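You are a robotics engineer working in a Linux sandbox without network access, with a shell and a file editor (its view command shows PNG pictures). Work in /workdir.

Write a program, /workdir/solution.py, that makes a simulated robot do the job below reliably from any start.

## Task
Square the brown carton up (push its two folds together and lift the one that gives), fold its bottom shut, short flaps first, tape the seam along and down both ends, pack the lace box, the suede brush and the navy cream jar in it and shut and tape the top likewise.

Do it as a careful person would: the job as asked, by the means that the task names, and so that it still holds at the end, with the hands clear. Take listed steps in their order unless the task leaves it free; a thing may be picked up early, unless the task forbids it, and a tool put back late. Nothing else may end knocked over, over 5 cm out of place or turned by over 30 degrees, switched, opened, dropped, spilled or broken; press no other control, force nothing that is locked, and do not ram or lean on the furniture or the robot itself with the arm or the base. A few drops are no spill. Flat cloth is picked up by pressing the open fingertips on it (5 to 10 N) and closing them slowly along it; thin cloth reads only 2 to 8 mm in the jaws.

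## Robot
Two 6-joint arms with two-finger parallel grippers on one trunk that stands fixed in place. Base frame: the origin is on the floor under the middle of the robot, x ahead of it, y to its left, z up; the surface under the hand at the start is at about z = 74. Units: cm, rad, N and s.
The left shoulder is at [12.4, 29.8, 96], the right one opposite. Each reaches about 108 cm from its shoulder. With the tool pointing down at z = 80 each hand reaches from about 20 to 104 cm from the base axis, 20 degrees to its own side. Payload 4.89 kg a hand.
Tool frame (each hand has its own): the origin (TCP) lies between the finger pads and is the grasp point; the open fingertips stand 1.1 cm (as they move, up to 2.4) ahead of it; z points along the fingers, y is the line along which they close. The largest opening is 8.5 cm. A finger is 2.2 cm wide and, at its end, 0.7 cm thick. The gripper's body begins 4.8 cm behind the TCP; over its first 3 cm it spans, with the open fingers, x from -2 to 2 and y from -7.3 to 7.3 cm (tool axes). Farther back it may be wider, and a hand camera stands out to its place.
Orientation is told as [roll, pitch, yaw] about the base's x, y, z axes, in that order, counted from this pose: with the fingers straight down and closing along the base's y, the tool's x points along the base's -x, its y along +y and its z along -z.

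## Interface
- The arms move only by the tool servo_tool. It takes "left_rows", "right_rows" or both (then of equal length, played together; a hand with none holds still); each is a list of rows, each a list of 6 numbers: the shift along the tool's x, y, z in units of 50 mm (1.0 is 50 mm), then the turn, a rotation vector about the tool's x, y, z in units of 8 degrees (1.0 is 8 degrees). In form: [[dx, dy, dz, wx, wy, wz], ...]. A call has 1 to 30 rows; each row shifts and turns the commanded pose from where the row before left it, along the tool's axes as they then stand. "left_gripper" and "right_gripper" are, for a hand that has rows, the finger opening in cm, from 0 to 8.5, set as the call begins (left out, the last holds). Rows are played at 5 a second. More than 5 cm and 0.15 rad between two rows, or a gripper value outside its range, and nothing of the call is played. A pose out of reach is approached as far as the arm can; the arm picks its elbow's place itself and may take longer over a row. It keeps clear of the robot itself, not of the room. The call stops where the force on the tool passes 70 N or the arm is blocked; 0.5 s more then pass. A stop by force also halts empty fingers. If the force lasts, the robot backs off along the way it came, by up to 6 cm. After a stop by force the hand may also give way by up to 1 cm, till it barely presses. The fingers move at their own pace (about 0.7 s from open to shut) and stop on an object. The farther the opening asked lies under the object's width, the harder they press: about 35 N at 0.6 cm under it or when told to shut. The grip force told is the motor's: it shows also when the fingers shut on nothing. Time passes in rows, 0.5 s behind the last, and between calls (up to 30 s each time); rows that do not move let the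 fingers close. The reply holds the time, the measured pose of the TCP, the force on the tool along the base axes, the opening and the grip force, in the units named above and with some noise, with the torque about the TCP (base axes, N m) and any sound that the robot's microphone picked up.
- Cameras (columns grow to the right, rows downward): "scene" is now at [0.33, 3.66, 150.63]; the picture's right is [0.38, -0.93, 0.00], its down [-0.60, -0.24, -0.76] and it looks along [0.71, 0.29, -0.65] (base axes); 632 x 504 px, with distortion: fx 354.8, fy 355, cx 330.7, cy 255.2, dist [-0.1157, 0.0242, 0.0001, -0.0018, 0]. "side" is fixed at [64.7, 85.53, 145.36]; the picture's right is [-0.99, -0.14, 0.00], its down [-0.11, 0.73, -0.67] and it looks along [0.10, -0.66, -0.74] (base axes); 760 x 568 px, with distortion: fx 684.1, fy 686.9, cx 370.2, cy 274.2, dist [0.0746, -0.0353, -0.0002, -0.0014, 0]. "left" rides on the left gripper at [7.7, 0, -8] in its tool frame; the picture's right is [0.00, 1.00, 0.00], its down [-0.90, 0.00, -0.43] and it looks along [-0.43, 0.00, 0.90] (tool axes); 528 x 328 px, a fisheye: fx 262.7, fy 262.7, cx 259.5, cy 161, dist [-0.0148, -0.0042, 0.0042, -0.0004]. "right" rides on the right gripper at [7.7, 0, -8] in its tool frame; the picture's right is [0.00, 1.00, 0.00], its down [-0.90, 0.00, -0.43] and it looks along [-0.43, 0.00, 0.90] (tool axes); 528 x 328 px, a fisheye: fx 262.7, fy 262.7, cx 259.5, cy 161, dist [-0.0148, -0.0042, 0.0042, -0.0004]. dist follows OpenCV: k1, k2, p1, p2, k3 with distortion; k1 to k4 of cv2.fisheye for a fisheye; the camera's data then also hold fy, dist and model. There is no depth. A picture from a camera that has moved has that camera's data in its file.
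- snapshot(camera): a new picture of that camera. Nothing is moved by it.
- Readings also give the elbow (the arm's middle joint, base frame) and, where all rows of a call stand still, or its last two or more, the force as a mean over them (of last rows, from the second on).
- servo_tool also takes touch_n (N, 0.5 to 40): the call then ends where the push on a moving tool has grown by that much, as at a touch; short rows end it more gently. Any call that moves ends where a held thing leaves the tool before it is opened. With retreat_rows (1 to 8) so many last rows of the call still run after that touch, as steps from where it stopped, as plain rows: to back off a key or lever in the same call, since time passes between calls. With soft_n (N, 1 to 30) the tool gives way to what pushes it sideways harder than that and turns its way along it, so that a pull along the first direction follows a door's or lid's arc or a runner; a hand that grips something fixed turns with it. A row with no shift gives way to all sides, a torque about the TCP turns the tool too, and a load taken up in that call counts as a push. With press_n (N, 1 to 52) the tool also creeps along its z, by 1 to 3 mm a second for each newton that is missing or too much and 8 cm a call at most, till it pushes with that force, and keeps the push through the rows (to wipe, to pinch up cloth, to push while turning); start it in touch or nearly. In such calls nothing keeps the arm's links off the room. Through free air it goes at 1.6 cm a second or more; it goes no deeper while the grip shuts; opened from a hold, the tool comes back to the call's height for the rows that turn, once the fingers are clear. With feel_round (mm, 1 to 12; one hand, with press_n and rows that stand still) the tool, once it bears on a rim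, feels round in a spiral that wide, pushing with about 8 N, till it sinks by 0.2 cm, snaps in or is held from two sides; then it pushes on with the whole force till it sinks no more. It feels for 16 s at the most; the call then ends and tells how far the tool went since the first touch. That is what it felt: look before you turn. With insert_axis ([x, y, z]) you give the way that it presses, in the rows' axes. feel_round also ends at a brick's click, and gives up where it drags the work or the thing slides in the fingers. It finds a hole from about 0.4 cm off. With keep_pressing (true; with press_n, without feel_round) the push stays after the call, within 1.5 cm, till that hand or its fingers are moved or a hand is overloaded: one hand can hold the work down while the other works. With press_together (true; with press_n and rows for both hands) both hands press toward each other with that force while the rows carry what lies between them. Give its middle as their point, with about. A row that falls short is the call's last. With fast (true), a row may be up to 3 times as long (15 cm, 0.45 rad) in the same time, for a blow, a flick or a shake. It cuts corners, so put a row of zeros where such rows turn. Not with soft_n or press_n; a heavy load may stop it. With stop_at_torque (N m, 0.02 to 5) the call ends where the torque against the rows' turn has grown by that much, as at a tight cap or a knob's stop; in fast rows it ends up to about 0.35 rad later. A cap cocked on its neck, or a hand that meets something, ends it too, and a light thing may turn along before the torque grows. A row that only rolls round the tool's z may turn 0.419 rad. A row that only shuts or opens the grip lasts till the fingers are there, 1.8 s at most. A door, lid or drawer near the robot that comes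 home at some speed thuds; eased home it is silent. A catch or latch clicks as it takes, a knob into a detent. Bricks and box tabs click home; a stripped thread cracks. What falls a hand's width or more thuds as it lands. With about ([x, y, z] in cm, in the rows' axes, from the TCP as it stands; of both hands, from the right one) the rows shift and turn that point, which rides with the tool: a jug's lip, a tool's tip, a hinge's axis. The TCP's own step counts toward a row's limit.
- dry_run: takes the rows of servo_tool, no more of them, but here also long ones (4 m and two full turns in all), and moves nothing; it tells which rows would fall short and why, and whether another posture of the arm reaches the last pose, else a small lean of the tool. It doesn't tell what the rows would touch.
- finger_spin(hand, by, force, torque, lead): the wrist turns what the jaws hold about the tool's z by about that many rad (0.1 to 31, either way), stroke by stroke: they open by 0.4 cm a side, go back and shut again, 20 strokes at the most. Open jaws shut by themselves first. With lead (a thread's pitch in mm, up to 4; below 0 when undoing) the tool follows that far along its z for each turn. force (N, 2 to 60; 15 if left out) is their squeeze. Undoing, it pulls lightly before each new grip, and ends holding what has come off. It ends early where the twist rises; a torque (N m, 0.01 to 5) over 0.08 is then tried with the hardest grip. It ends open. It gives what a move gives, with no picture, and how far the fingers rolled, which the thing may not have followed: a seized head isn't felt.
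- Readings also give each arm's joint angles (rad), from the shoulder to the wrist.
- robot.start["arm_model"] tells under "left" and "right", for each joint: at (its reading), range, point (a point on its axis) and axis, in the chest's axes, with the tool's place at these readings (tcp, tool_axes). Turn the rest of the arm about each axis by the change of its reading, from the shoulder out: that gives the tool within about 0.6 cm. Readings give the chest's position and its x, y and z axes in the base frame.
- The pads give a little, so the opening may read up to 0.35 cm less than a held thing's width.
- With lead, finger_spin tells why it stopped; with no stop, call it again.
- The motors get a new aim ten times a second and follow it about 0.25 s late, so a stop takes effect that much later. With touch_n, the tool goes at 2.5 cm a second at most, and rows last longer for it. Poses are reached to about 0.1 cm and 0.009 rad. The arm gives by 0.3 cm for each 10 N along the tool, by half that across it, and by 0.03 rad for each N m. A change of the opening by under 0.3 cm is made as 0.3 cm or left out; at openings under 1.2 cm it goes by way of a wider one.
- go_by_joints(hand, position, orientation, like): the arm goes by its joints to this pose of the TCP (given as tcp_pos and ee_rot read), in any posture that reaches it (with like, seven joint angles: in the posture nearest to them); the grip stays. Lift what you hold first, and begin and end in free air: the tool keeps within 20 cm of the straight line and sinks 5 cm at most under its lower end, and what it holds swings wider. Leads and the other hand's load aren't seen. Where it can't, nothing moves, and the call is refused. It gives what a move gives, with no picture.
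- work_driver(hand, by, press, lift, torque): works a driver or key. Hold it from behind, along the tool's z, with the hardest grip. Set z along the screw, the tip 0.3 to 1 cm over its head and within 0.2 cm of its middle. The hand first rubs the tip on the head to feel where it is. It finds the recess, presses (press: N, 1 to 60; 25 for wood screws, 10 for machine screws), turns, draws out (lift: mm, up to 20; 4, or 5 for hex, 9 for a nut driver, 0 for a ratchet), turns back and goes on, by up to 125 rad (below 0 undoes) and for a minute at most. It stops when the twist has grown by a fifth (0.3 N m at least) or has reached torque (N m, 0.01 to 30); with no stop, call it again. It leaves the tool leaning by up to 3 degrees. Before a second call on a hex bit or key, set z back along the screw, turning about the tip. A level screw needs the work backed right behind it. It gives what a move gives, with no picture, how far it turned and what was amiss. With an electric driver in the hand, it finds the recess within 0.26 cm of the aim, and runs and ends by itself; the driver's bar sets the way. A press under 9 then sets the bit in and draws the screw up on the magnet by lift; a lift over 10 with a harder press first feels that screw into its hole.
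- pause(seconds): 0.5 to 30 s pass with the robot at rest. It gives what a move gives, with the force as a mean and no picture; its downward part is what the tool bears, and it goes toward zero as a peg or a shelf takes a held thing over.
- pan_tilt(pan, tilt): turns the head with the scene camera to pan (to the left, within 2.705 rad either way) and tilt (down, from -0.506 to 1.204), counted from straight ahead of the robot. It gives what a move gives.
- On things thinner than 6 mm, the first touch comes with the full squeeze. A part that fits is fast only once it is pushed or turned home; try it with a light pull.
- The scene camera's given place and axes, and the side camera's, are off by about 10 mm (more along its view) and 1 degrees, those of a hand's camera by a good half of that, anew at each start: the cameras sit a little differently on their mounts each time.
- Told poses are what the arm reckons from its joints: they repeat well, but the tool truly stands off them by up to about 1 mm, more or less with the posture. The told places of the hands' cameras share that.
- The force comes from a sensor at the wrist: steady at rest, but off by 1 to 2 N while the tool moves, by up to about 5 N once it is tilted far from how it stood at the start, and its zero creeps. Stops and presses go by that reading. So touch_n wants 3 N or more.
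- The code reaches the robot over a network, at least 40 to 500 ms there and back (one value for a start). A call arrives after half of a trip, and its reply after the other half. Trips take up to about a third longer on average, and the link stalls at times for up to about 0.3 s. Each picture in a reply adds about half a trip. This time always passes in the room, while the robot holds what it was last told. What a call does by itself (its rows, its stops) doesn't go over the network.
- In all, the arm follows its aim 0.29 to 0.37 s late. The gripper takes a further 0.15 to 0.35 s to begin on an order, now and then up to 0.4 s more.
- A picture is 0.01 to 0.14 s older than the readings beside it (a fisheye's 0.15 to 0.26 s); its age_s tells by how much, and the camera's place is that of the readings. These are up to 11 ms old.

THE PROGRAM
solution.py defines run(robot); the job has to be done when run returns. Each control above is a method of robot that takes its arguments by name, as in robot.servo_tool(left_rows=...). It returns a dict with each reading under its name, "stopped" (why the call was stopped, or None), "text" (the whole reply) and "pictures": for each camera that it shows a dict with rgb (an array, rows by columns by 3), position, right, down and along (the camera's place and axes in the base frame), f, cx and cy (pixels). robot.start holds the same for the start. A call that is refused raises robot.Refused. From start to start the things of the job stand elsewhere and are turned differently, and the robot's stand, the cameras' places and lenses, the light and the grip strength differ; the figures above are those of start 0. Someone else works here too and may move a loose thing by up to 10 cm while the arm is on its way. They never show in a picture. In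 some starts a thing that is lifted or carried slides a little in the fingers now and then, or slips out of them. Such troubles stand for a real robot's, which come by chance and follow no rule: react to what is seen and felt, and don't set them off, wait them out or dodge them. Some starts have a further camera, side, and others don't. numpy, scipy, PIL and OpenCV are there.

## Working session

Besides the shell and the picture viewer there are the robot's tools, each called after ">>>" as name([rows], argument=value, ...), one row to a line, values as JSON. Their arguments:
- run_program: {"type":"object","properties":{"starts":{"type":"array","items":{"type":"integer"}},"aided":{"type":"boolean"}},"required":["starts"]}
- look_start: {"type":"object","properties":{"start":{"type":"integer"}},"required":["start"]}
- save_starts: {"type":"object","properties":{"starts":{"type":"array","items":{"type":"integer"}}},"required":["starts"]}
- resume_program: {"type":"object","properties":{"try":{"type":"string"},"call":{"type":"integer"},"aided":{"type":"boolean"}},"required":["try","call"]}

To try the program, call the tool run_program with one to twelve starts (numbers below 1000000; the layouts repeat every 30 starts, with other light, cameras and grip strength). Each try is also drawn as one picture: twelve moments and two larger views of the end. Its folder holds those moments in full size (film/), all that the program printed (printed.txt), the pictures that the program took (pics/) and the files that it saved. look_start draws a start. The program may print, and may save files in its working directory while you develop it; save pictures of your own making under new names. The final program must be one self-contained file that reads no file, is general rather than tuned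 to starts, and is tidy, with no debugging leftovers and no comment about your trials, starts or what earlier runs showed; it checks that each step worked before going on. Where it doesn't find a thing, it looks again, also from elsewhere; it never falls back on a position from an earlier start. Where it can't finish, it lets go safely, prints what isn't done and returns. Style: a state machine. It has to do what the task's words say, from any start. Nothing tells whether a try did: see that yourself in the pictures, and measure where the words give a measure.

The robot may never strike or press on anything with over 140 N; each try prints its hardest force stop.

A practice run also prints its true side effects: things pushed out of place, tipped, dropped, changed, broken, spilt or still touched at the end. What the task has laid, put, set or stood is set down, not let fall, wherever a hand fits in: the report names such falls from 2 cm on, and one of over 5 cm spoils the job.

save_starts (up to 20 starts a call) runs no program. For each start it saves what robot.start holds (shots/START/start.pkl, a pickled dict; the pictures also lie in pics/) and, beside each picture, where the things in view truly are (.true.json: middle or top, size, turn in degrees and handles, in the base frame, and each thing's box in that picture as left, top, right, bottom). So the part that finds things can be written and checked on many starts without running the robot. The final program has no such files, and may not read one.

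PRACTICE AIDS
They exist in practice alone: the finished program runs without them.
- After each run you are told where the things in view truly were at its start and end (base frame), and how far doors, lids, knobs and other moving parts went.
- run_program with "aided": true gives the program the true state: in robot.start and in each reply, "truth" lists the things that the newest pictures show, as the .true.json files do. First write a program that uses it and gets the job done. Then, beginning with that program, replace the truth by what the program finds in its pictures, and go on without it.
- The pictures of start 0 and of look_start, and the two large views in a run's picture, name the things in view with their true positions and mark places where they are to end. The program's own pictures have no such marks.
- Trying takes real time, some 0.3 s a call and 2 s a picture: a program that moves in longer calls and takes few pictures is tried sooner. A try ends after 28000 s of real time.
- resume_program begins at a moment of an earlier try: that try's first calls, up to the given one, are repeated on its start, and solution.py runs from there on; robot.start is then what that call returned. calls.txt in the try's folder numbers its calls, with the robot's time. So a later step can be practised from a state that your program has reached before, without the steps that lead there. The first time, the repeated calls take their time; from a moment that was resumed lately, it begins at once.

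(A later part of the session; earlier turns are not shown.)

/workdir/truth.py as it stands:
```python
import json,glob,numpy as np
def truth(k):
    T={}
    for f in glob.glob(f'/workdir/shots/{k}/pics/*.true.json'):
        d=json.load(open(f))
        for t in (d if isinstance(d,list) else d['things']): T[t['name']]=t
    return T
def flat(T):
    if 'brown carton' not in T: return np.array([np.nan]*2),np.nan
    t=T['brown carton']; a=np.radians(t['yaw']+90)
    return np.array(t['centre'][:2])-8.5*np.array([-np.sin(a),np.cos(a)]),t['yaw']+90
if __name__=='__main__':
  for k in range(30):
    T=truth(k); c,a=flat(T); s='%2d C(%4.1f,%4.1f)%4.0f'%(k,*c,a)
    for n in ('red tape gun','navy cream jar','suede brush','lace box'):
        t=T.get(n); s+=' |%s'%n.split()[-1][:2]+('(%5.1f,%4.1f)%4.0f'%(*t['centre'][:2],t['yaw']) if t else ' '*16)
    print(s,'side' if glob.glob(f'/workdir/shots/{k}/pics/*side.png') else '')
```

```bash
cd /workdir && wc -l src/*.py && cat b.sh clean.sh && cat mock.py
```

```text
  164 src/a_geometry.py
  207 src/b_robot.py
  246 src/c_vision.py
  140 src/d_things.py
   83 src/dev.py
  814 src/e_job.py
 1654 total
# usage: sh b.sh [stop] [try call [state]]
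cd /workdir; cat src/a_geometry.py src/b_robot.py src/c_vision.py src/d_things.py src/e_job.py src/dev.py > solution.py
python3 - "$@" <<'PY'
import sys,json
a=sys.argv[1:]+[None]*4
json.dump({'stop':a[0],'try':a[1],'call':int(a[2] or 0),'state':a[3]},open('/workdir/tmp/cfg.json','w'))
PY
python3 -m pyflakes solution.py 2>/dev/null | head; python3 -c "import ast;ast.parse(open('solution.py').read())"
cd /workdir; cat src/a_geometry.py src/b_robot.py src/c_vision.py src/d_things.py src/e_job.py > solution.py; python3 -m pyflakes solution.py 2>/dev/null; python3 -c "import ast;ast.parse(open('solution.py').read())"; wc solution.py
# kinematic mock: python3 mock.py [layouts] [stop state]
import sys,re,time,traceback,pickle
src=''.join(open(f'/workdir/src/{f}.py').read() for f in ('a_geometry','b_robot','c_vision','d_things','e_job'))
IGN=['not between','has not opened','not in the fingers','no longer where','no tape comes','meets something on its way','no tape on']
def sub(m):
    return 'pass #' if any(k in m.group(0) for k in IGN) else m.group(0)
src=re.sub(r"raise Trouble\(.*",sub,src).replace('while squeeze() < 8 and','while False and').replace('if squeeze() < 8:','if False:')
open('/workdir/tmp/mock_src.py','w').write(src)
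exec(compile(src,'/workdir/tmp/mock_src.py','exec'))
np.set_printoptions(precision=1,suppress=True,linewidth=170)
import truth as TR
class Mock:
    class Refused(Exception): pass
    def __init__(s):
        s.p={'left':(vec(44.5,46.9,100.7),DOWN),'right':(vec(60,-8,98.6),DOWN)}; s.o=dict(left=8.5,right=8.5); s.start=s.reply(); s.n=0; s.rows=0; s.warn={}
    def reply(s):
        r=dict(text='',stopped=None)
        for h in SIDE:
            r[h+'_tcp_pos']=s.p[h][0]; r[h+'_ee_rot']=Rotation.from_matrix(s.p[h][1]@DOWN.T).as_euler('xyz'); r[h+'_contact_force']=[0,0,0]; r[h+'_opening']=s.o[h]
        return r
    def w(s,what,val):
        who='>'.join('%s:%d'%(f.name,f.lineno) for f in traceback.extract_stack() if 'mock_src' in f.filename and f.name not in('work','play','move'))
        k=(what,s.job.end,who); s.warn[k]=min(s.warn.get(k,99),round(float(val),1))
    def servo_tool(s,**kw):
        s.n+=1; n=max(len(kw.get(h+'_rows',[])) for h in SIDE); s.rows+=n
        for h in SIDE: s.o[h]=kw.get(h+'_gripper',s.o[h])
        for i in range(n):
            for h in SIDE:
                if h+'_rows' in kw:
                    r=np.array(kw[h+'_rows'][i]); p,R=s.p[h]
                    if np.linalg.norm(r[:3])>1 or np.linalg.norm(r[3:])*8>8.59: s.w('long row',0)
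                    s.p[h]=p+R@r[:3]*5,R@Rotation.from_rotvec(r[3:]*8,degrees=True).as_matrix()
                    if not reachable(h,[s.p[h]],0):
                        q=joints(h,[s.p[h]],None)[0]; s.w('reach %s %s'%(h,'spin' if abs(q[5])>3.02 else 'roll' if abs(q[4])>1.37 else 'elbow' if q[2]>2.7 else 'span'),0)
            B={h:arm_balls(h,joints(h,[s.p[h]],None),s.job.rig.balls(h,s.o[h])) for h in SIDE}
            d=(np.linalg.norm(B['left'][0][0][:,None]-B['right'][0][0],axis=-1)-B['left'][1][:,None]-B['right'][1]).min()
            if d<1: s.w('arms',d)
            for h in SIDE:
                if h+'_rows' not in kw: continue
                c,r=B[h][0][0],B[h][1]
                for j,b in enumerate(s.job.furniture):
                    d=(b.distance(c)-r).min()
                    if d<(0.3 if j<4 else 4): s.w('furn%d '%j+h,d)
                for nm,b in s.job.things.items():
                    if nm in [x.name for x in s.job.rig.held.values() if x]: continue
                    d=min((x.distance(c)-r).min() for x in (gun_blocks(b) if nm==GUN else [b]))
                    if d<0.2 and not any(f.name in('pick','put','pull','grasp_gun') for f in traceback.extract_stack()): s.w(nm+' '+h,d)
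                big=r>1.9
                d=(region(s.job.edge,200,-90,90,0).distance(c[big])-r[big]).min()
                if d<0.3 and not s.job.rig.held[h]: s.w('table '+h,d)
                if s.job.carton is not None:
                    d=(s.job.carton.distance(c[r>3])-r[r>3]).min()
                    if d<0.3: s.w('carton '+h,d)
        return s.reply()
class FV:
    def likeness(s,t): return 0
    def sample(s,a,p): return np.ones(len(p)),np.ones(len(p),bool)

def layout(k):
    T=TR.truth(k); c,a=TR.flat(T)
    if np.isnan(a): c,a=(82,28),0
    return T,c,a
def make(k,E,mat=None,gun=None):
    T,c,a=layout(k); m=Mock(); job=m.job=Job(m)
    mat=1 if mat is None else mat
    job.edge=edge=E
    job.furniture=surroundings(E,mat)
    job.set_carton('flat',*c,a)
    for n in ITEMS: job.things[n]=Block(*T[n]['centre'][:2],T[n]['yaw'],*ITEMS[n].lies[0].size); job.shapes[n]=None
    g=T.get('red tape gun'); job.things[GUN]=Block(*(g['centre'][:2] if g else gun or (E+24,max(58,c[1]+30.5))),g['yaw'] if g else 10,30.7,12.5,5.8)
    job.station=work_place(E,mat)
    job.picture=lambda h:FV()
    def sight(*st):
        job.look('left',job.carton.at(z=STANCES[st[0]][2]),28+8*(st[0]=='flat'),180,0,job.carton.yaw + vec(-20, 0, 20, 160, 200)); job.view=FV(); return job.carton
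    job.sight_carton=sight
    def find(n):
        b=job.things[n]
        if job.inside(b): job.look('left',job.carton.at(z=job.carton.height),21,180,0); return b
        job.look('left',b.at(-4*(n==GUN),0,b.height),32 if n==GUN else 25,180,0); return b
    job.find=find; job.recognise=lambda *a: False
    return m,job
Rig.lost=lambda s,h:False
import os
SL=float(os.environ.get('SL',0))
def slide(*a): return np.zeros(3),rot(EY,SL+1e-9)
def refine(v,s,p,*a): return Fit(*p,1)
Rig.press=lambda s,h,d,f,r,zero=None: np.zeros(3)
def edge_of(k):
    T=TR.truth(k)
    return T
if __name__=='__main__':
    ks=[int(x) for x in sys.argv[1].split(',')] if sys.argv[1]!='all' else range(30)
    stop=sys.argv[2] if len(sys.argv)>2 else None
    ES=pickle.load(open('/workdir/tmp/edges.pkl','rb'))
    for k in ks:
        E,mat=ES[k]; m,job=make(k,E,mat); t=time.time(); state='align'; seq=[]
        for nm in ('relocate','pull'):
            def wr(n,f=getattr(job,nm),nm=nm):
                t0=time.time(); r=f(n); seq.append('%s(%s)%s%s[%.0fs]'%(nm[:3],n.split()[-1],'' if r else '-',np.array(job.things[n][:3]) if r else '',time.time()-t0)); return r
            setattr(job,nm,wr)
        try:
            while state and state!=stop and len(seq)<40:
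                if state not in('gather',) : seq.append(state[:3])
                state=getattr(job,state)()
        except Trouble as e: seq.append('TROUBLE '+str(e))
        print(k,'E',E,'st',job.station,' '.join(seq),'calls',m.n,'rows',m.rows,'%.0fs'%(time.time()-t))
        for key,v in m.warn.items(): print('     ',*key,v)
```

```bash
cd /workdir && cat src/a_geometry.py src/b_robot.py
```

```text
"""Squares up the brown carton, shuts and tapes its bottom, packs it and shuts and tapes its top.

Lengths are in cm and angles in degrees unless they are joint angles. A pose is (position, axes).
"""
import itertools
import math
import re
from collections import Counter, namedtuple

import cv2
import numpy as np
from scipy.ndimage import map_coordinates
from scipy.optimize import least_squares
from scipy.spatial.transform import Rotation

EX, EY, EZ = np.eye(3)
DOWN = np.diag([-1.0, 1.0, -1.0])
SIDE = {'left': 1, 'right': -1}
TABLE = 74.0


class Trouble(Exception):
    """A step did not work; the job goes on in the state `then`, or else with the same step."""

    def __init__(self, why, then=None):
        super().__init__(why)
        self.then = then


# ---------------------------------------------------------------- geometry

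def vec(*values):
    return np.array(values, float)


def unit(v):
    return np.asarray(v, float) / np.linalg.norm(v)


def rot(axis, angle):
    return cv2.Rodrigues(unit(axis) * math.radians(angle))[0]


def cos(angle):
    return math.cos(math.radians(angle))


def sin(angle):
    return math.sin(math.radians(angle))


def wrap(angle, period=360):
    return (angle + period / 2) % period - period / 2


def shifted(pose, *shift):
    return pose[0] + vec(*shift), pose[1]


def backed(pose, distance):
    return pose[0] - distance * pose[1][:, 2], pose[1]


class Block(namedtuple('Block', 'x y yaw length width height')):
    """A cuboid that stands on the table; its length lies along x at yaw 0."""

    def at(self, x=0.0, y=0.0, z=0.0):
        """The point at x, y in the block's own axes, z above the table."""
        return vec(self.x, self.y, TABLE) + rot(EZ, self.yaw) @ vec(x, y, z)

    def distance(self, points):
        local = (points - self.at(z=self.height / 2)) @ rot(EZ, self.yaw)
        out = np.abs(local) - vec(self.length, self.width, self.height) / 2
        return np.linalg.norm(np.maximum(out, 0), axis=-1) + np.minimum(out.max(-1), 0)

    def corners(self):
        return np.array([self.at(a * self.length / 2, b * self.width / 2)[:2]
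                         for a, b in ((1, 1), (-1, 1), (-1, -1), (1, -1))])

    def gap(self, other):
        """How far two footprints are apart at least; below 0 where they overlap."""
        axes = np.hstack([rot(EZ, block.yaw)[:2, :2] for block in (self, other)])
        a, b = self.corners() @ axes, other.corners() @ axes
        return np.maximum(a.min(0) - b.max(0), b.min(0) - a.max(0)).max()


def region(x0, x1, y0, y1, height=1.0):
    return Block((x0 + x1) / 2, (y0 + y1) / 2, 0.0, x1 - x0, y1 - y0, height)


TABLETOP = region(0, 200, -90, 90, 0)


# ---------------------------------------------------------------- arms

SHOULDER = vec(6.0, 42.0, 96.0)
UPPER_ARM, FOREARM, WRIST_OFFSET, WRIST, TOOL = 42.5, 39.2, 13.4, 10.0, 24.2


def ahead(opening):
    """How far the fingertips stand ahead of the TCP."""
    return float(np.interp(opening, [0, 3, 6, 8.5], [2.4, 2.35, 1.9, 1.1]))


def joints(hand, poses, spare=0.3):
    """Azimuth, shoulder, elbow, and the tool's pitch, roll and spin for each pose; NaN out of reach."""
    side = SIDE[hand]
    axes = np.array([pose[1] for pose in poses])
    wrist = np.array([pose[0] for pose in poses]) - TOOL * axes[:, :, 2] - SHOULDER * (1, side, 1)
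    radius = np.maximum(np.hypot(wrist[:, 0], wrist[:, 1]), WRIST_OFFSET)
    azimuth = np.arctan2(wrist[:, 1], wrist[:, 0]) + side * np.arcsin(WRIST_OFFSET / radius)
    m = Rotation.from_rotvec(-azimuth[:, None] * EZ).as_matrix() @ axes @ DOWN
    pitch, spin = np.arctan2(m[:, 0, 2], m[:, 2, 2]), np.arctan2(m[:, 1, 0], m[:, 1, 1])
    roll = -np.arcsin(np.clip(m[:, 1, 2], -1, 1))
    out = np.sqrt(radius ** 2 - WRIST_OFFSET ** 2) - WRIST * np.cos(pitch)
    up = wrist[:, 2] + WRIST * np.sin(pitch)
    span = np.hypot(out, up)
    elbow = np.arccos(np.clip((span ** 2 - UPPER_ARM ** 2 - FOREARM ** 2) / (2 * UPPER_ARM * FOREARM), -1, 1))
    shoulder = np.arctan2(out, up) - np.arctan2(FOREARM * np.sin(elbow), UPPER_ARM + FOREARM * np.cos(elbow))
    q = np.column_stack([azimuth, shoulder, elbow, pitch, roll, spin])
    if spare is not None:
        q[(span > UPPER_ARM + FOREARM - spare) | (elbow > 2.7) | (np.abs(spin) > 3.02) | (np.abs(roll) > 1.37)] = np.nan
    return q


def reachable(hand, poses, spare=0.3):
    return not np.isnan(joints(hand, poses, spare)).any()


def links(hand, q):
    """For rows of joint angles: the TCP, the tool's axes and a chain of points along the arm."""
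    side = SIDE[hand]
    out = np.column_stack([np.cos(q[:, 0]), np.sin(q[:, 0]), np.zeros(len(q))])
    inward = -side * np.cross(EZ, out)

    def along(angle):
        return np.sin(angle)[:, None] * out + np.cos(angle)[:, None] * EZ

    elbow = SHOULDER * (1, side, 1) + UPPER_ARM * along(q[:, 1])
    first = elbow + FOREARM * along(q[:, 1] + q[:, 2])
    second = first + WRIST_OFFSET * inward
    third = second + WRIST * along(q[:, 3] + math.pi / 2)
    axes = (Rotation.from_rotvec(q[:, :1] * EZ) * Rotation.from_euler('YXZ', q[:, 3:])).as_matrix() @ DOWN
    chain = np.stack([elbow + WRIST_OFFSET * inward, elbow, first, second, third], axis=1)
    return third + TOOL * axes[:, :, 2], axes, chain


def hand_balls(opening):
    """Balls (x, y, z, radius in the tool's axes) that fill the hand."""
    tip, pad, knuckle = ahead(opening), opening / 2, 4.8 + opening / 8.5
    finger = [(x, pad + 0.35, tip - back, 0.45) for x in (-0.7, 0.7) for back in (0.4, 1.8, 3.2)]
    finger += [(0, pad + 1.3, tip - 4.9, 1.3), (0, knuckle, -5.8, 1.5), (0, knuckle, -7.8, 1.5), (0, 2, -7, 2)]
    body = [(0, 0, -back, 3.9) for back in (11, 14, 18, 22, 26)]
    body += [(8.1, 0, -9.6, 1.9), (5, 0, -12, 1.2), (-4.0, 0, -9.7, 1.7), (-4.0, 0, -11.2, 1.7)]
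    return np.array(finger + [(x, -y, z, r) for x, y, z, r in finger] + body)


def arm_balls(hand, q, tool_balls):
    """Centres (one set for each row of joint angles) and radii of balls that fill the arm and its load."""
    tcp, axes, chain = links(hand, q)
    steps = vec(0, 0.5, 1, 1.2, 1.4, 1.6, 1.8, 2, 2.5, 3, 3.5, 4)
    weights = np.maximum(1 - np.abs(steps[:, None] - np.arange(5)), 0)
    tool = tcp[:, None] + tool_balls[:, :3] @ axes.transpose(0, 2, 1)
    return np.concatenate([tool, weights @ chain], axis=1), np.r_[tool_balls[:, 3], np.where(steps < 1.1, 7.0, 4.8)]


# ---------------------------------------------------------------- robot

# A thing in the fingers: the opening on it, balls that fill it (in the tool's axes) and where it belongs.
Hold = namedtuple('Hold', 'name width balls pose opening headroom')


class Rig:
    """The robot's controls in terms of poses, and travel that keeps clear of known things."""

    def __init__(self, robot, obstacles):
        self.robot = robot
        self.obstacles = obstacles
        self.reply = robot.start
        self.aim = {hand: self.pose(hand) for hand in SIDE}
        self.held = dict.fromkeys(SIDE)
        self.heard = set()

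    def pose(self, hand):
        turn = Rotation.from_euler('xyz', self.reply[hand + '_ee_rot']).as_matrix()
        return np.array(self.reply[hand + '_tcp_pos'], float), turn @ DOWN

    def force(self, hand):
        return np.array(self.reply[hand + '_contact_force'], float)

    def opening(self, hand):
        return self.reply[hand + '_opening']

    def lost(self, hand):
        hold, stop = self.held[hand], self.reply['stopped'] or ''
        return bool(hold) and (self.opening(hand) < hold.width - 0.5 or f'({hand} hand): the held thing left' in stop)

    def sync(self, *hands):
        """Counts further moves from where the hands are."""
        for hand in hands:
            self.aim[hand] = self.pose(hand)

    def play(self, paths, grip=None, **options):
        """Runs the hands through lists of poses. Tells whether a touch that was asked for ended it."""
        count = max(map(len, paths.values()))
        for first in range(0, count, 30):
            call = {hand + '_gripper': float(opening) for hand, opening in (grip or {}).items()}
            for hand, path in paths.items():
                rows = call[hand + '_rows'] = []
                for index in range(first, min(count, first + 30)):
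                    (p, axes), goal = self.aim[hand], path[min(index, len(path) - 1)]
                    turn = Rotation.from_matrix(axes.T @ goal[1]).as_rotvec(degrees=True)
                    rows.append(np.r_[axes.T @ (goal[0] - p) / 5, turn / 8].tolist())
                    self.aim[hand] = goal
            try:
                self.reply = self.robot.servo_tool(**call, **options)
            except self.robot.Refused as refusal:
                self.sync(*paths)
                raise Trouble(f'a move was refused: {refusal}')
            text, stop = self.reply['text'], self.reply['stopped']
            self.heard.update(line for line in text.split('\n') if 'heard' in line)
            for hand in filter(self.lost, paths):
                raise Trouble(f'the {self.held[hand].name} has slipped out of the fingers')
            if stop or 'as far as the arm can' in text:
                self.sync(*paths)
                if stop and 'held thing left' in stop:  # only card that the open fingers were pressing on
                    row = first + int(re.search(r'\d+', stop)[0])
                    return self.move(**{hand: path[row:] or path[-1:] for hand, path in paths.items()}, grip=grip, **options)
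                if stop and 'touch_n' in options:
                    return True
                raise Trouble(f'a move ended early: {stop or "out of reach"}')
        return False

    def move(self, left=None, right=None, step=4.0, turn=7.5, rest=0, grip=None, **options):
        """Takes each hand along straight lines through one pose or a list of them, both in step."""
        goals = {hand: [self.aim[hand]] + (goal if isinstance(goal, list) else [goal])
                 for hand, goal in (('left', left), ('right', right)) if goal is not None}
        paths = {hand: [] for hand in goals}
        for leg in range(1, max(map(len, goals.values()))):
            legs = {}
            for hand, way in goals.items():
                (p0, r0), (p1, r1) = (way[min(index, len(way) - 1)] for index in (leg - 1, leg))
                legs[hand] = p0, r0, p1 - p0, Rotation.from_matrix(r1 @ r0.T).as_rotvec()
            rows = max(1, *(math.ceil(max(np.linalg.norm(shift) / step, np.linalg.norm(np.degrees(spin)) / turn))
                            for _, _, shift, spin in legs.values()))
            for hand, (p0, r0, shift, spin) in legs.items():
                paths[hand] += [(p0 + shift * part, cv2.Rodrigues(spin * part)[0] @ r0)
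                                for part in np.arange(1, rows + 1) / rows]
        return self.play({hand: path + path[-1:] * rest for hand, path in paths.items()}, grip, **options)

    def grip(self, hand, opening):
        self.play({hand: [self.aim[hand]]}, {hand: opening})

    def feel(self, hand):
        """The force on a hand at rest."""
        self.play({hand: [self.aim[hand]] * 3})
        return self.force(hand)

    def press(self, hand, direction, force, reach, zero):
        """Moves a hand along a direction till it pushes with about that force, or with all that its grip bears."""
        hold, gone, step = self.held[hand], 0.0, 0.0
        give = 0.04 + 0.1 * bool(hold) * (1 - (direction @ self.aim[hand][1][:, 2]) ** 2)
        while gone < reach:
            missing = force - (zero - self.force(hand)) @ direction
            prised = hold and self.opening(hand) > hold.width + 0.15
            if abs(missing) < 0.2 * force or (prised and 0 < missing < 0.55 * force):
                return
            if missing * step < 0:
                give *= 0.6
            step = float(np.clip(missing * give, -0.8, 0.8))
            self.move(**{hand: shifted(self.aim[hand], *(step * direction))}, rest=3)
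            gone += abs(step)
        raise Trouble(f'the {hand} hand does not find the surface that it should press on')

    def balls(self, hand, opening=None):
        balls = hand_balls(self.opening(hand) if opening is None else opening)
        return np.vstack([balls, self.held[hand].balls]) if self.held[hand] else balls

    def clearance(self, hand, q, balls, blocks=None):
        """For each row of joint angles, how far the arm stays off the blocks (or else off everything known)."""
        centres, radii = arm_balls(hand, q, balls)
        gaps = [block.distance(centres) for block in (self.obstacles() if blocks is None else blocks)]
        if blocks is None:
            other = 'left' if hand == 'right' else 'right'
            theirs, sizes = arm_balls(other, joints(other, [self.aim[other]], None), self.balls(other))
            apart = np.linalg.norm(centres[:, :, None] - theirs[0], axis=-1) - sizes
            gaps += [centres[..., 2] - TABLE, apart.min(-1) - 1]
        return (np.min(gaps, axis=0) - radii).min(-1)

    def clearances(self, hand, ways, opening, blocks, spare):
        """For equally long lists of poses, how far the empty arm stays off the blocks; -inf out of reach."""
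        q = joints(hand, [pose for way in ways for pose in way], spare).reshape(len(ways), -1, 6)
        gaps, reached = np.full(len(ways), -np.inf), ~np.isnan(q).any((1, 2))
        if reached.any():
            along = self.clearance(hand, q[reached].reshape(-1, 6), hand_balls(opening), blocks)
            gaps[reached] = along.reshape(reached.sum(), -1).min(1)
        return gaps

    def route(self, hand, goal, balls):
        """Rows of joint angles along a short, clear way to the goal."""
        start, end = joints(hand, [self.aim[hand]], None)[0], joints(hand, [goal], 0)[0]
        if np.isnan(end).any():
            raise Trouble(f'the {hand} hand cannot reach {goal[0].round()}')
        ends = self.clearance(hand, np.array([start, end]), balls)
        weight = vec(70, 70, 50, 25, 25, 25)

        def lengths(way):
            return np.r_[0, np.cumsum(np.linalg.norm(np.diff(way, axis=0) * weight, axis=1) + 1e-6)]

        def above(pose, q):
            lifted = joints(hand, [shifted(pose, -back, 0, up) for back, up in ((0, 9), (0, 18), (3, 18))])
            raised = [q + (0, -lift, fold, 0, 0, 0) for lift, fold in ((0.08, 0), (0.18, 0), (0.3, 0.1), (0.45, 0.45))]
            return raised + list(lifted[~np.isnan(lifted).any(1)])

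        firsts, lasts = above(self.aim[hand], start), above(goal, end)
        detours = np.random.default_rng(0).normal((0, -0.3, 0.3, 0, 0, 0), (0.35, 0.2, 0.3, 0.2, 0.2, 0.5), (60, 6))
        ways = [[start, end]] + [[start, first, last, end] for first in firsts for last in lasts]
        ways += [[start, firsts[0], start + (end - start) * part + detour, lasts[0], end]
                 for detour in detours for part in (0.1, 0.5)]
        best, best_margin = None, -1.0
        for way in sorted(map(np.array, ways), key=lambda way: lengths(way)[-1]):
            if way[:, 2].min() < min(0.3, start[2], end[2]) or way[:, 2].max() > 2.7 or np.abs(way[:, 5]).max() > 3.06:
                continue
            marks = lengths(way)
            gone = np.linspace(0, marks[-1], int(marks[-1] / 1.5) + 2)
            q = np.column_stack([np.interp(gone, marks, column) for column in way.T])
            wanted = np.minimum(3.0, np.minimum(ends[0] + 0.15 * gone, ends[1] + 0.15 * gone[::-1]) - 0.3)
            margin = (self.clearance(hand, q, balls) - wanted).min()
            if self.held[hand]:  # a load is not swung back over the table's edge
                x = links(hand, q)[0][:, 0]
                margin = min(margin, (x.min() - min(x[0], x[-1]) + 2) / 20)
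            if margin > best_margin:
                best, best_margin = q, margin
            if margin >= 0:
                break
        if best is None:
            raise Trouble(f'the {hand} hand finds no clear way to {goal[0].round()}')
        return best

    def travel(self, hand, goal, opening=None):
        """Takes a hand through free air to the goal."""
        self.sync(hand)
        widest = max(self.opening(hand), opening or 0)
        tcp, axes, _ = links(hand, self.route(hand, goal, self.balls(hand, widest)))
        step = 3.0 if self.held[hand] else 4.5
        turns = Rotation.from_matrix(axes[1:] @ axes[:-1].transpose(0, 2, 1)).magnitude()
        effort = np.r_[0, np.cumsum(np.maximum(np.linalg.norm(np.diff(tcp, axis=0), axis=1) / step, turns / 0.14))]
        keep = [0]
        for index in range(1, len(effort) - 1):
            if effort[index + 1] - effort[keep[-1]] > 1:
                keep.append(index)
        path = [(tcp[index], axes[index]) for index in keep[1:]] + [goal]
        self.move(**{hand: path}, step=4.8, turn=8.3, rest=1, grip=None if opening is None else {hand: opening})
        self.sync(hand)

    def picture(self, hand):
        return View(self.robot.snapshot(camera=hand)['pictures'][hand], hand, self.pose(hand), self.opening(hand))


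CAMERA_AT = vec(7.7, 0, -8)
CAMERA_AXES = rot(EY, -25.5) @ rot(EZ, 90)


def viewpoint(target, distance, slant, bearing, spin):
    """The pose from which the hand's camera sees the target clear of the fingers.

    The camera stands off by `slant` from the vertical toward `bearing`; at spin 0 it is on the robot's side.
    """
    lean = rot(rot(EZ, bearing) @ EY, slant)
    axes = lean @ rot(EZ, spin) @ DOWN @ rot(EY, 17)
    return target + distance * lean @ EZ - axes @ CAMERA_AT, axes
```

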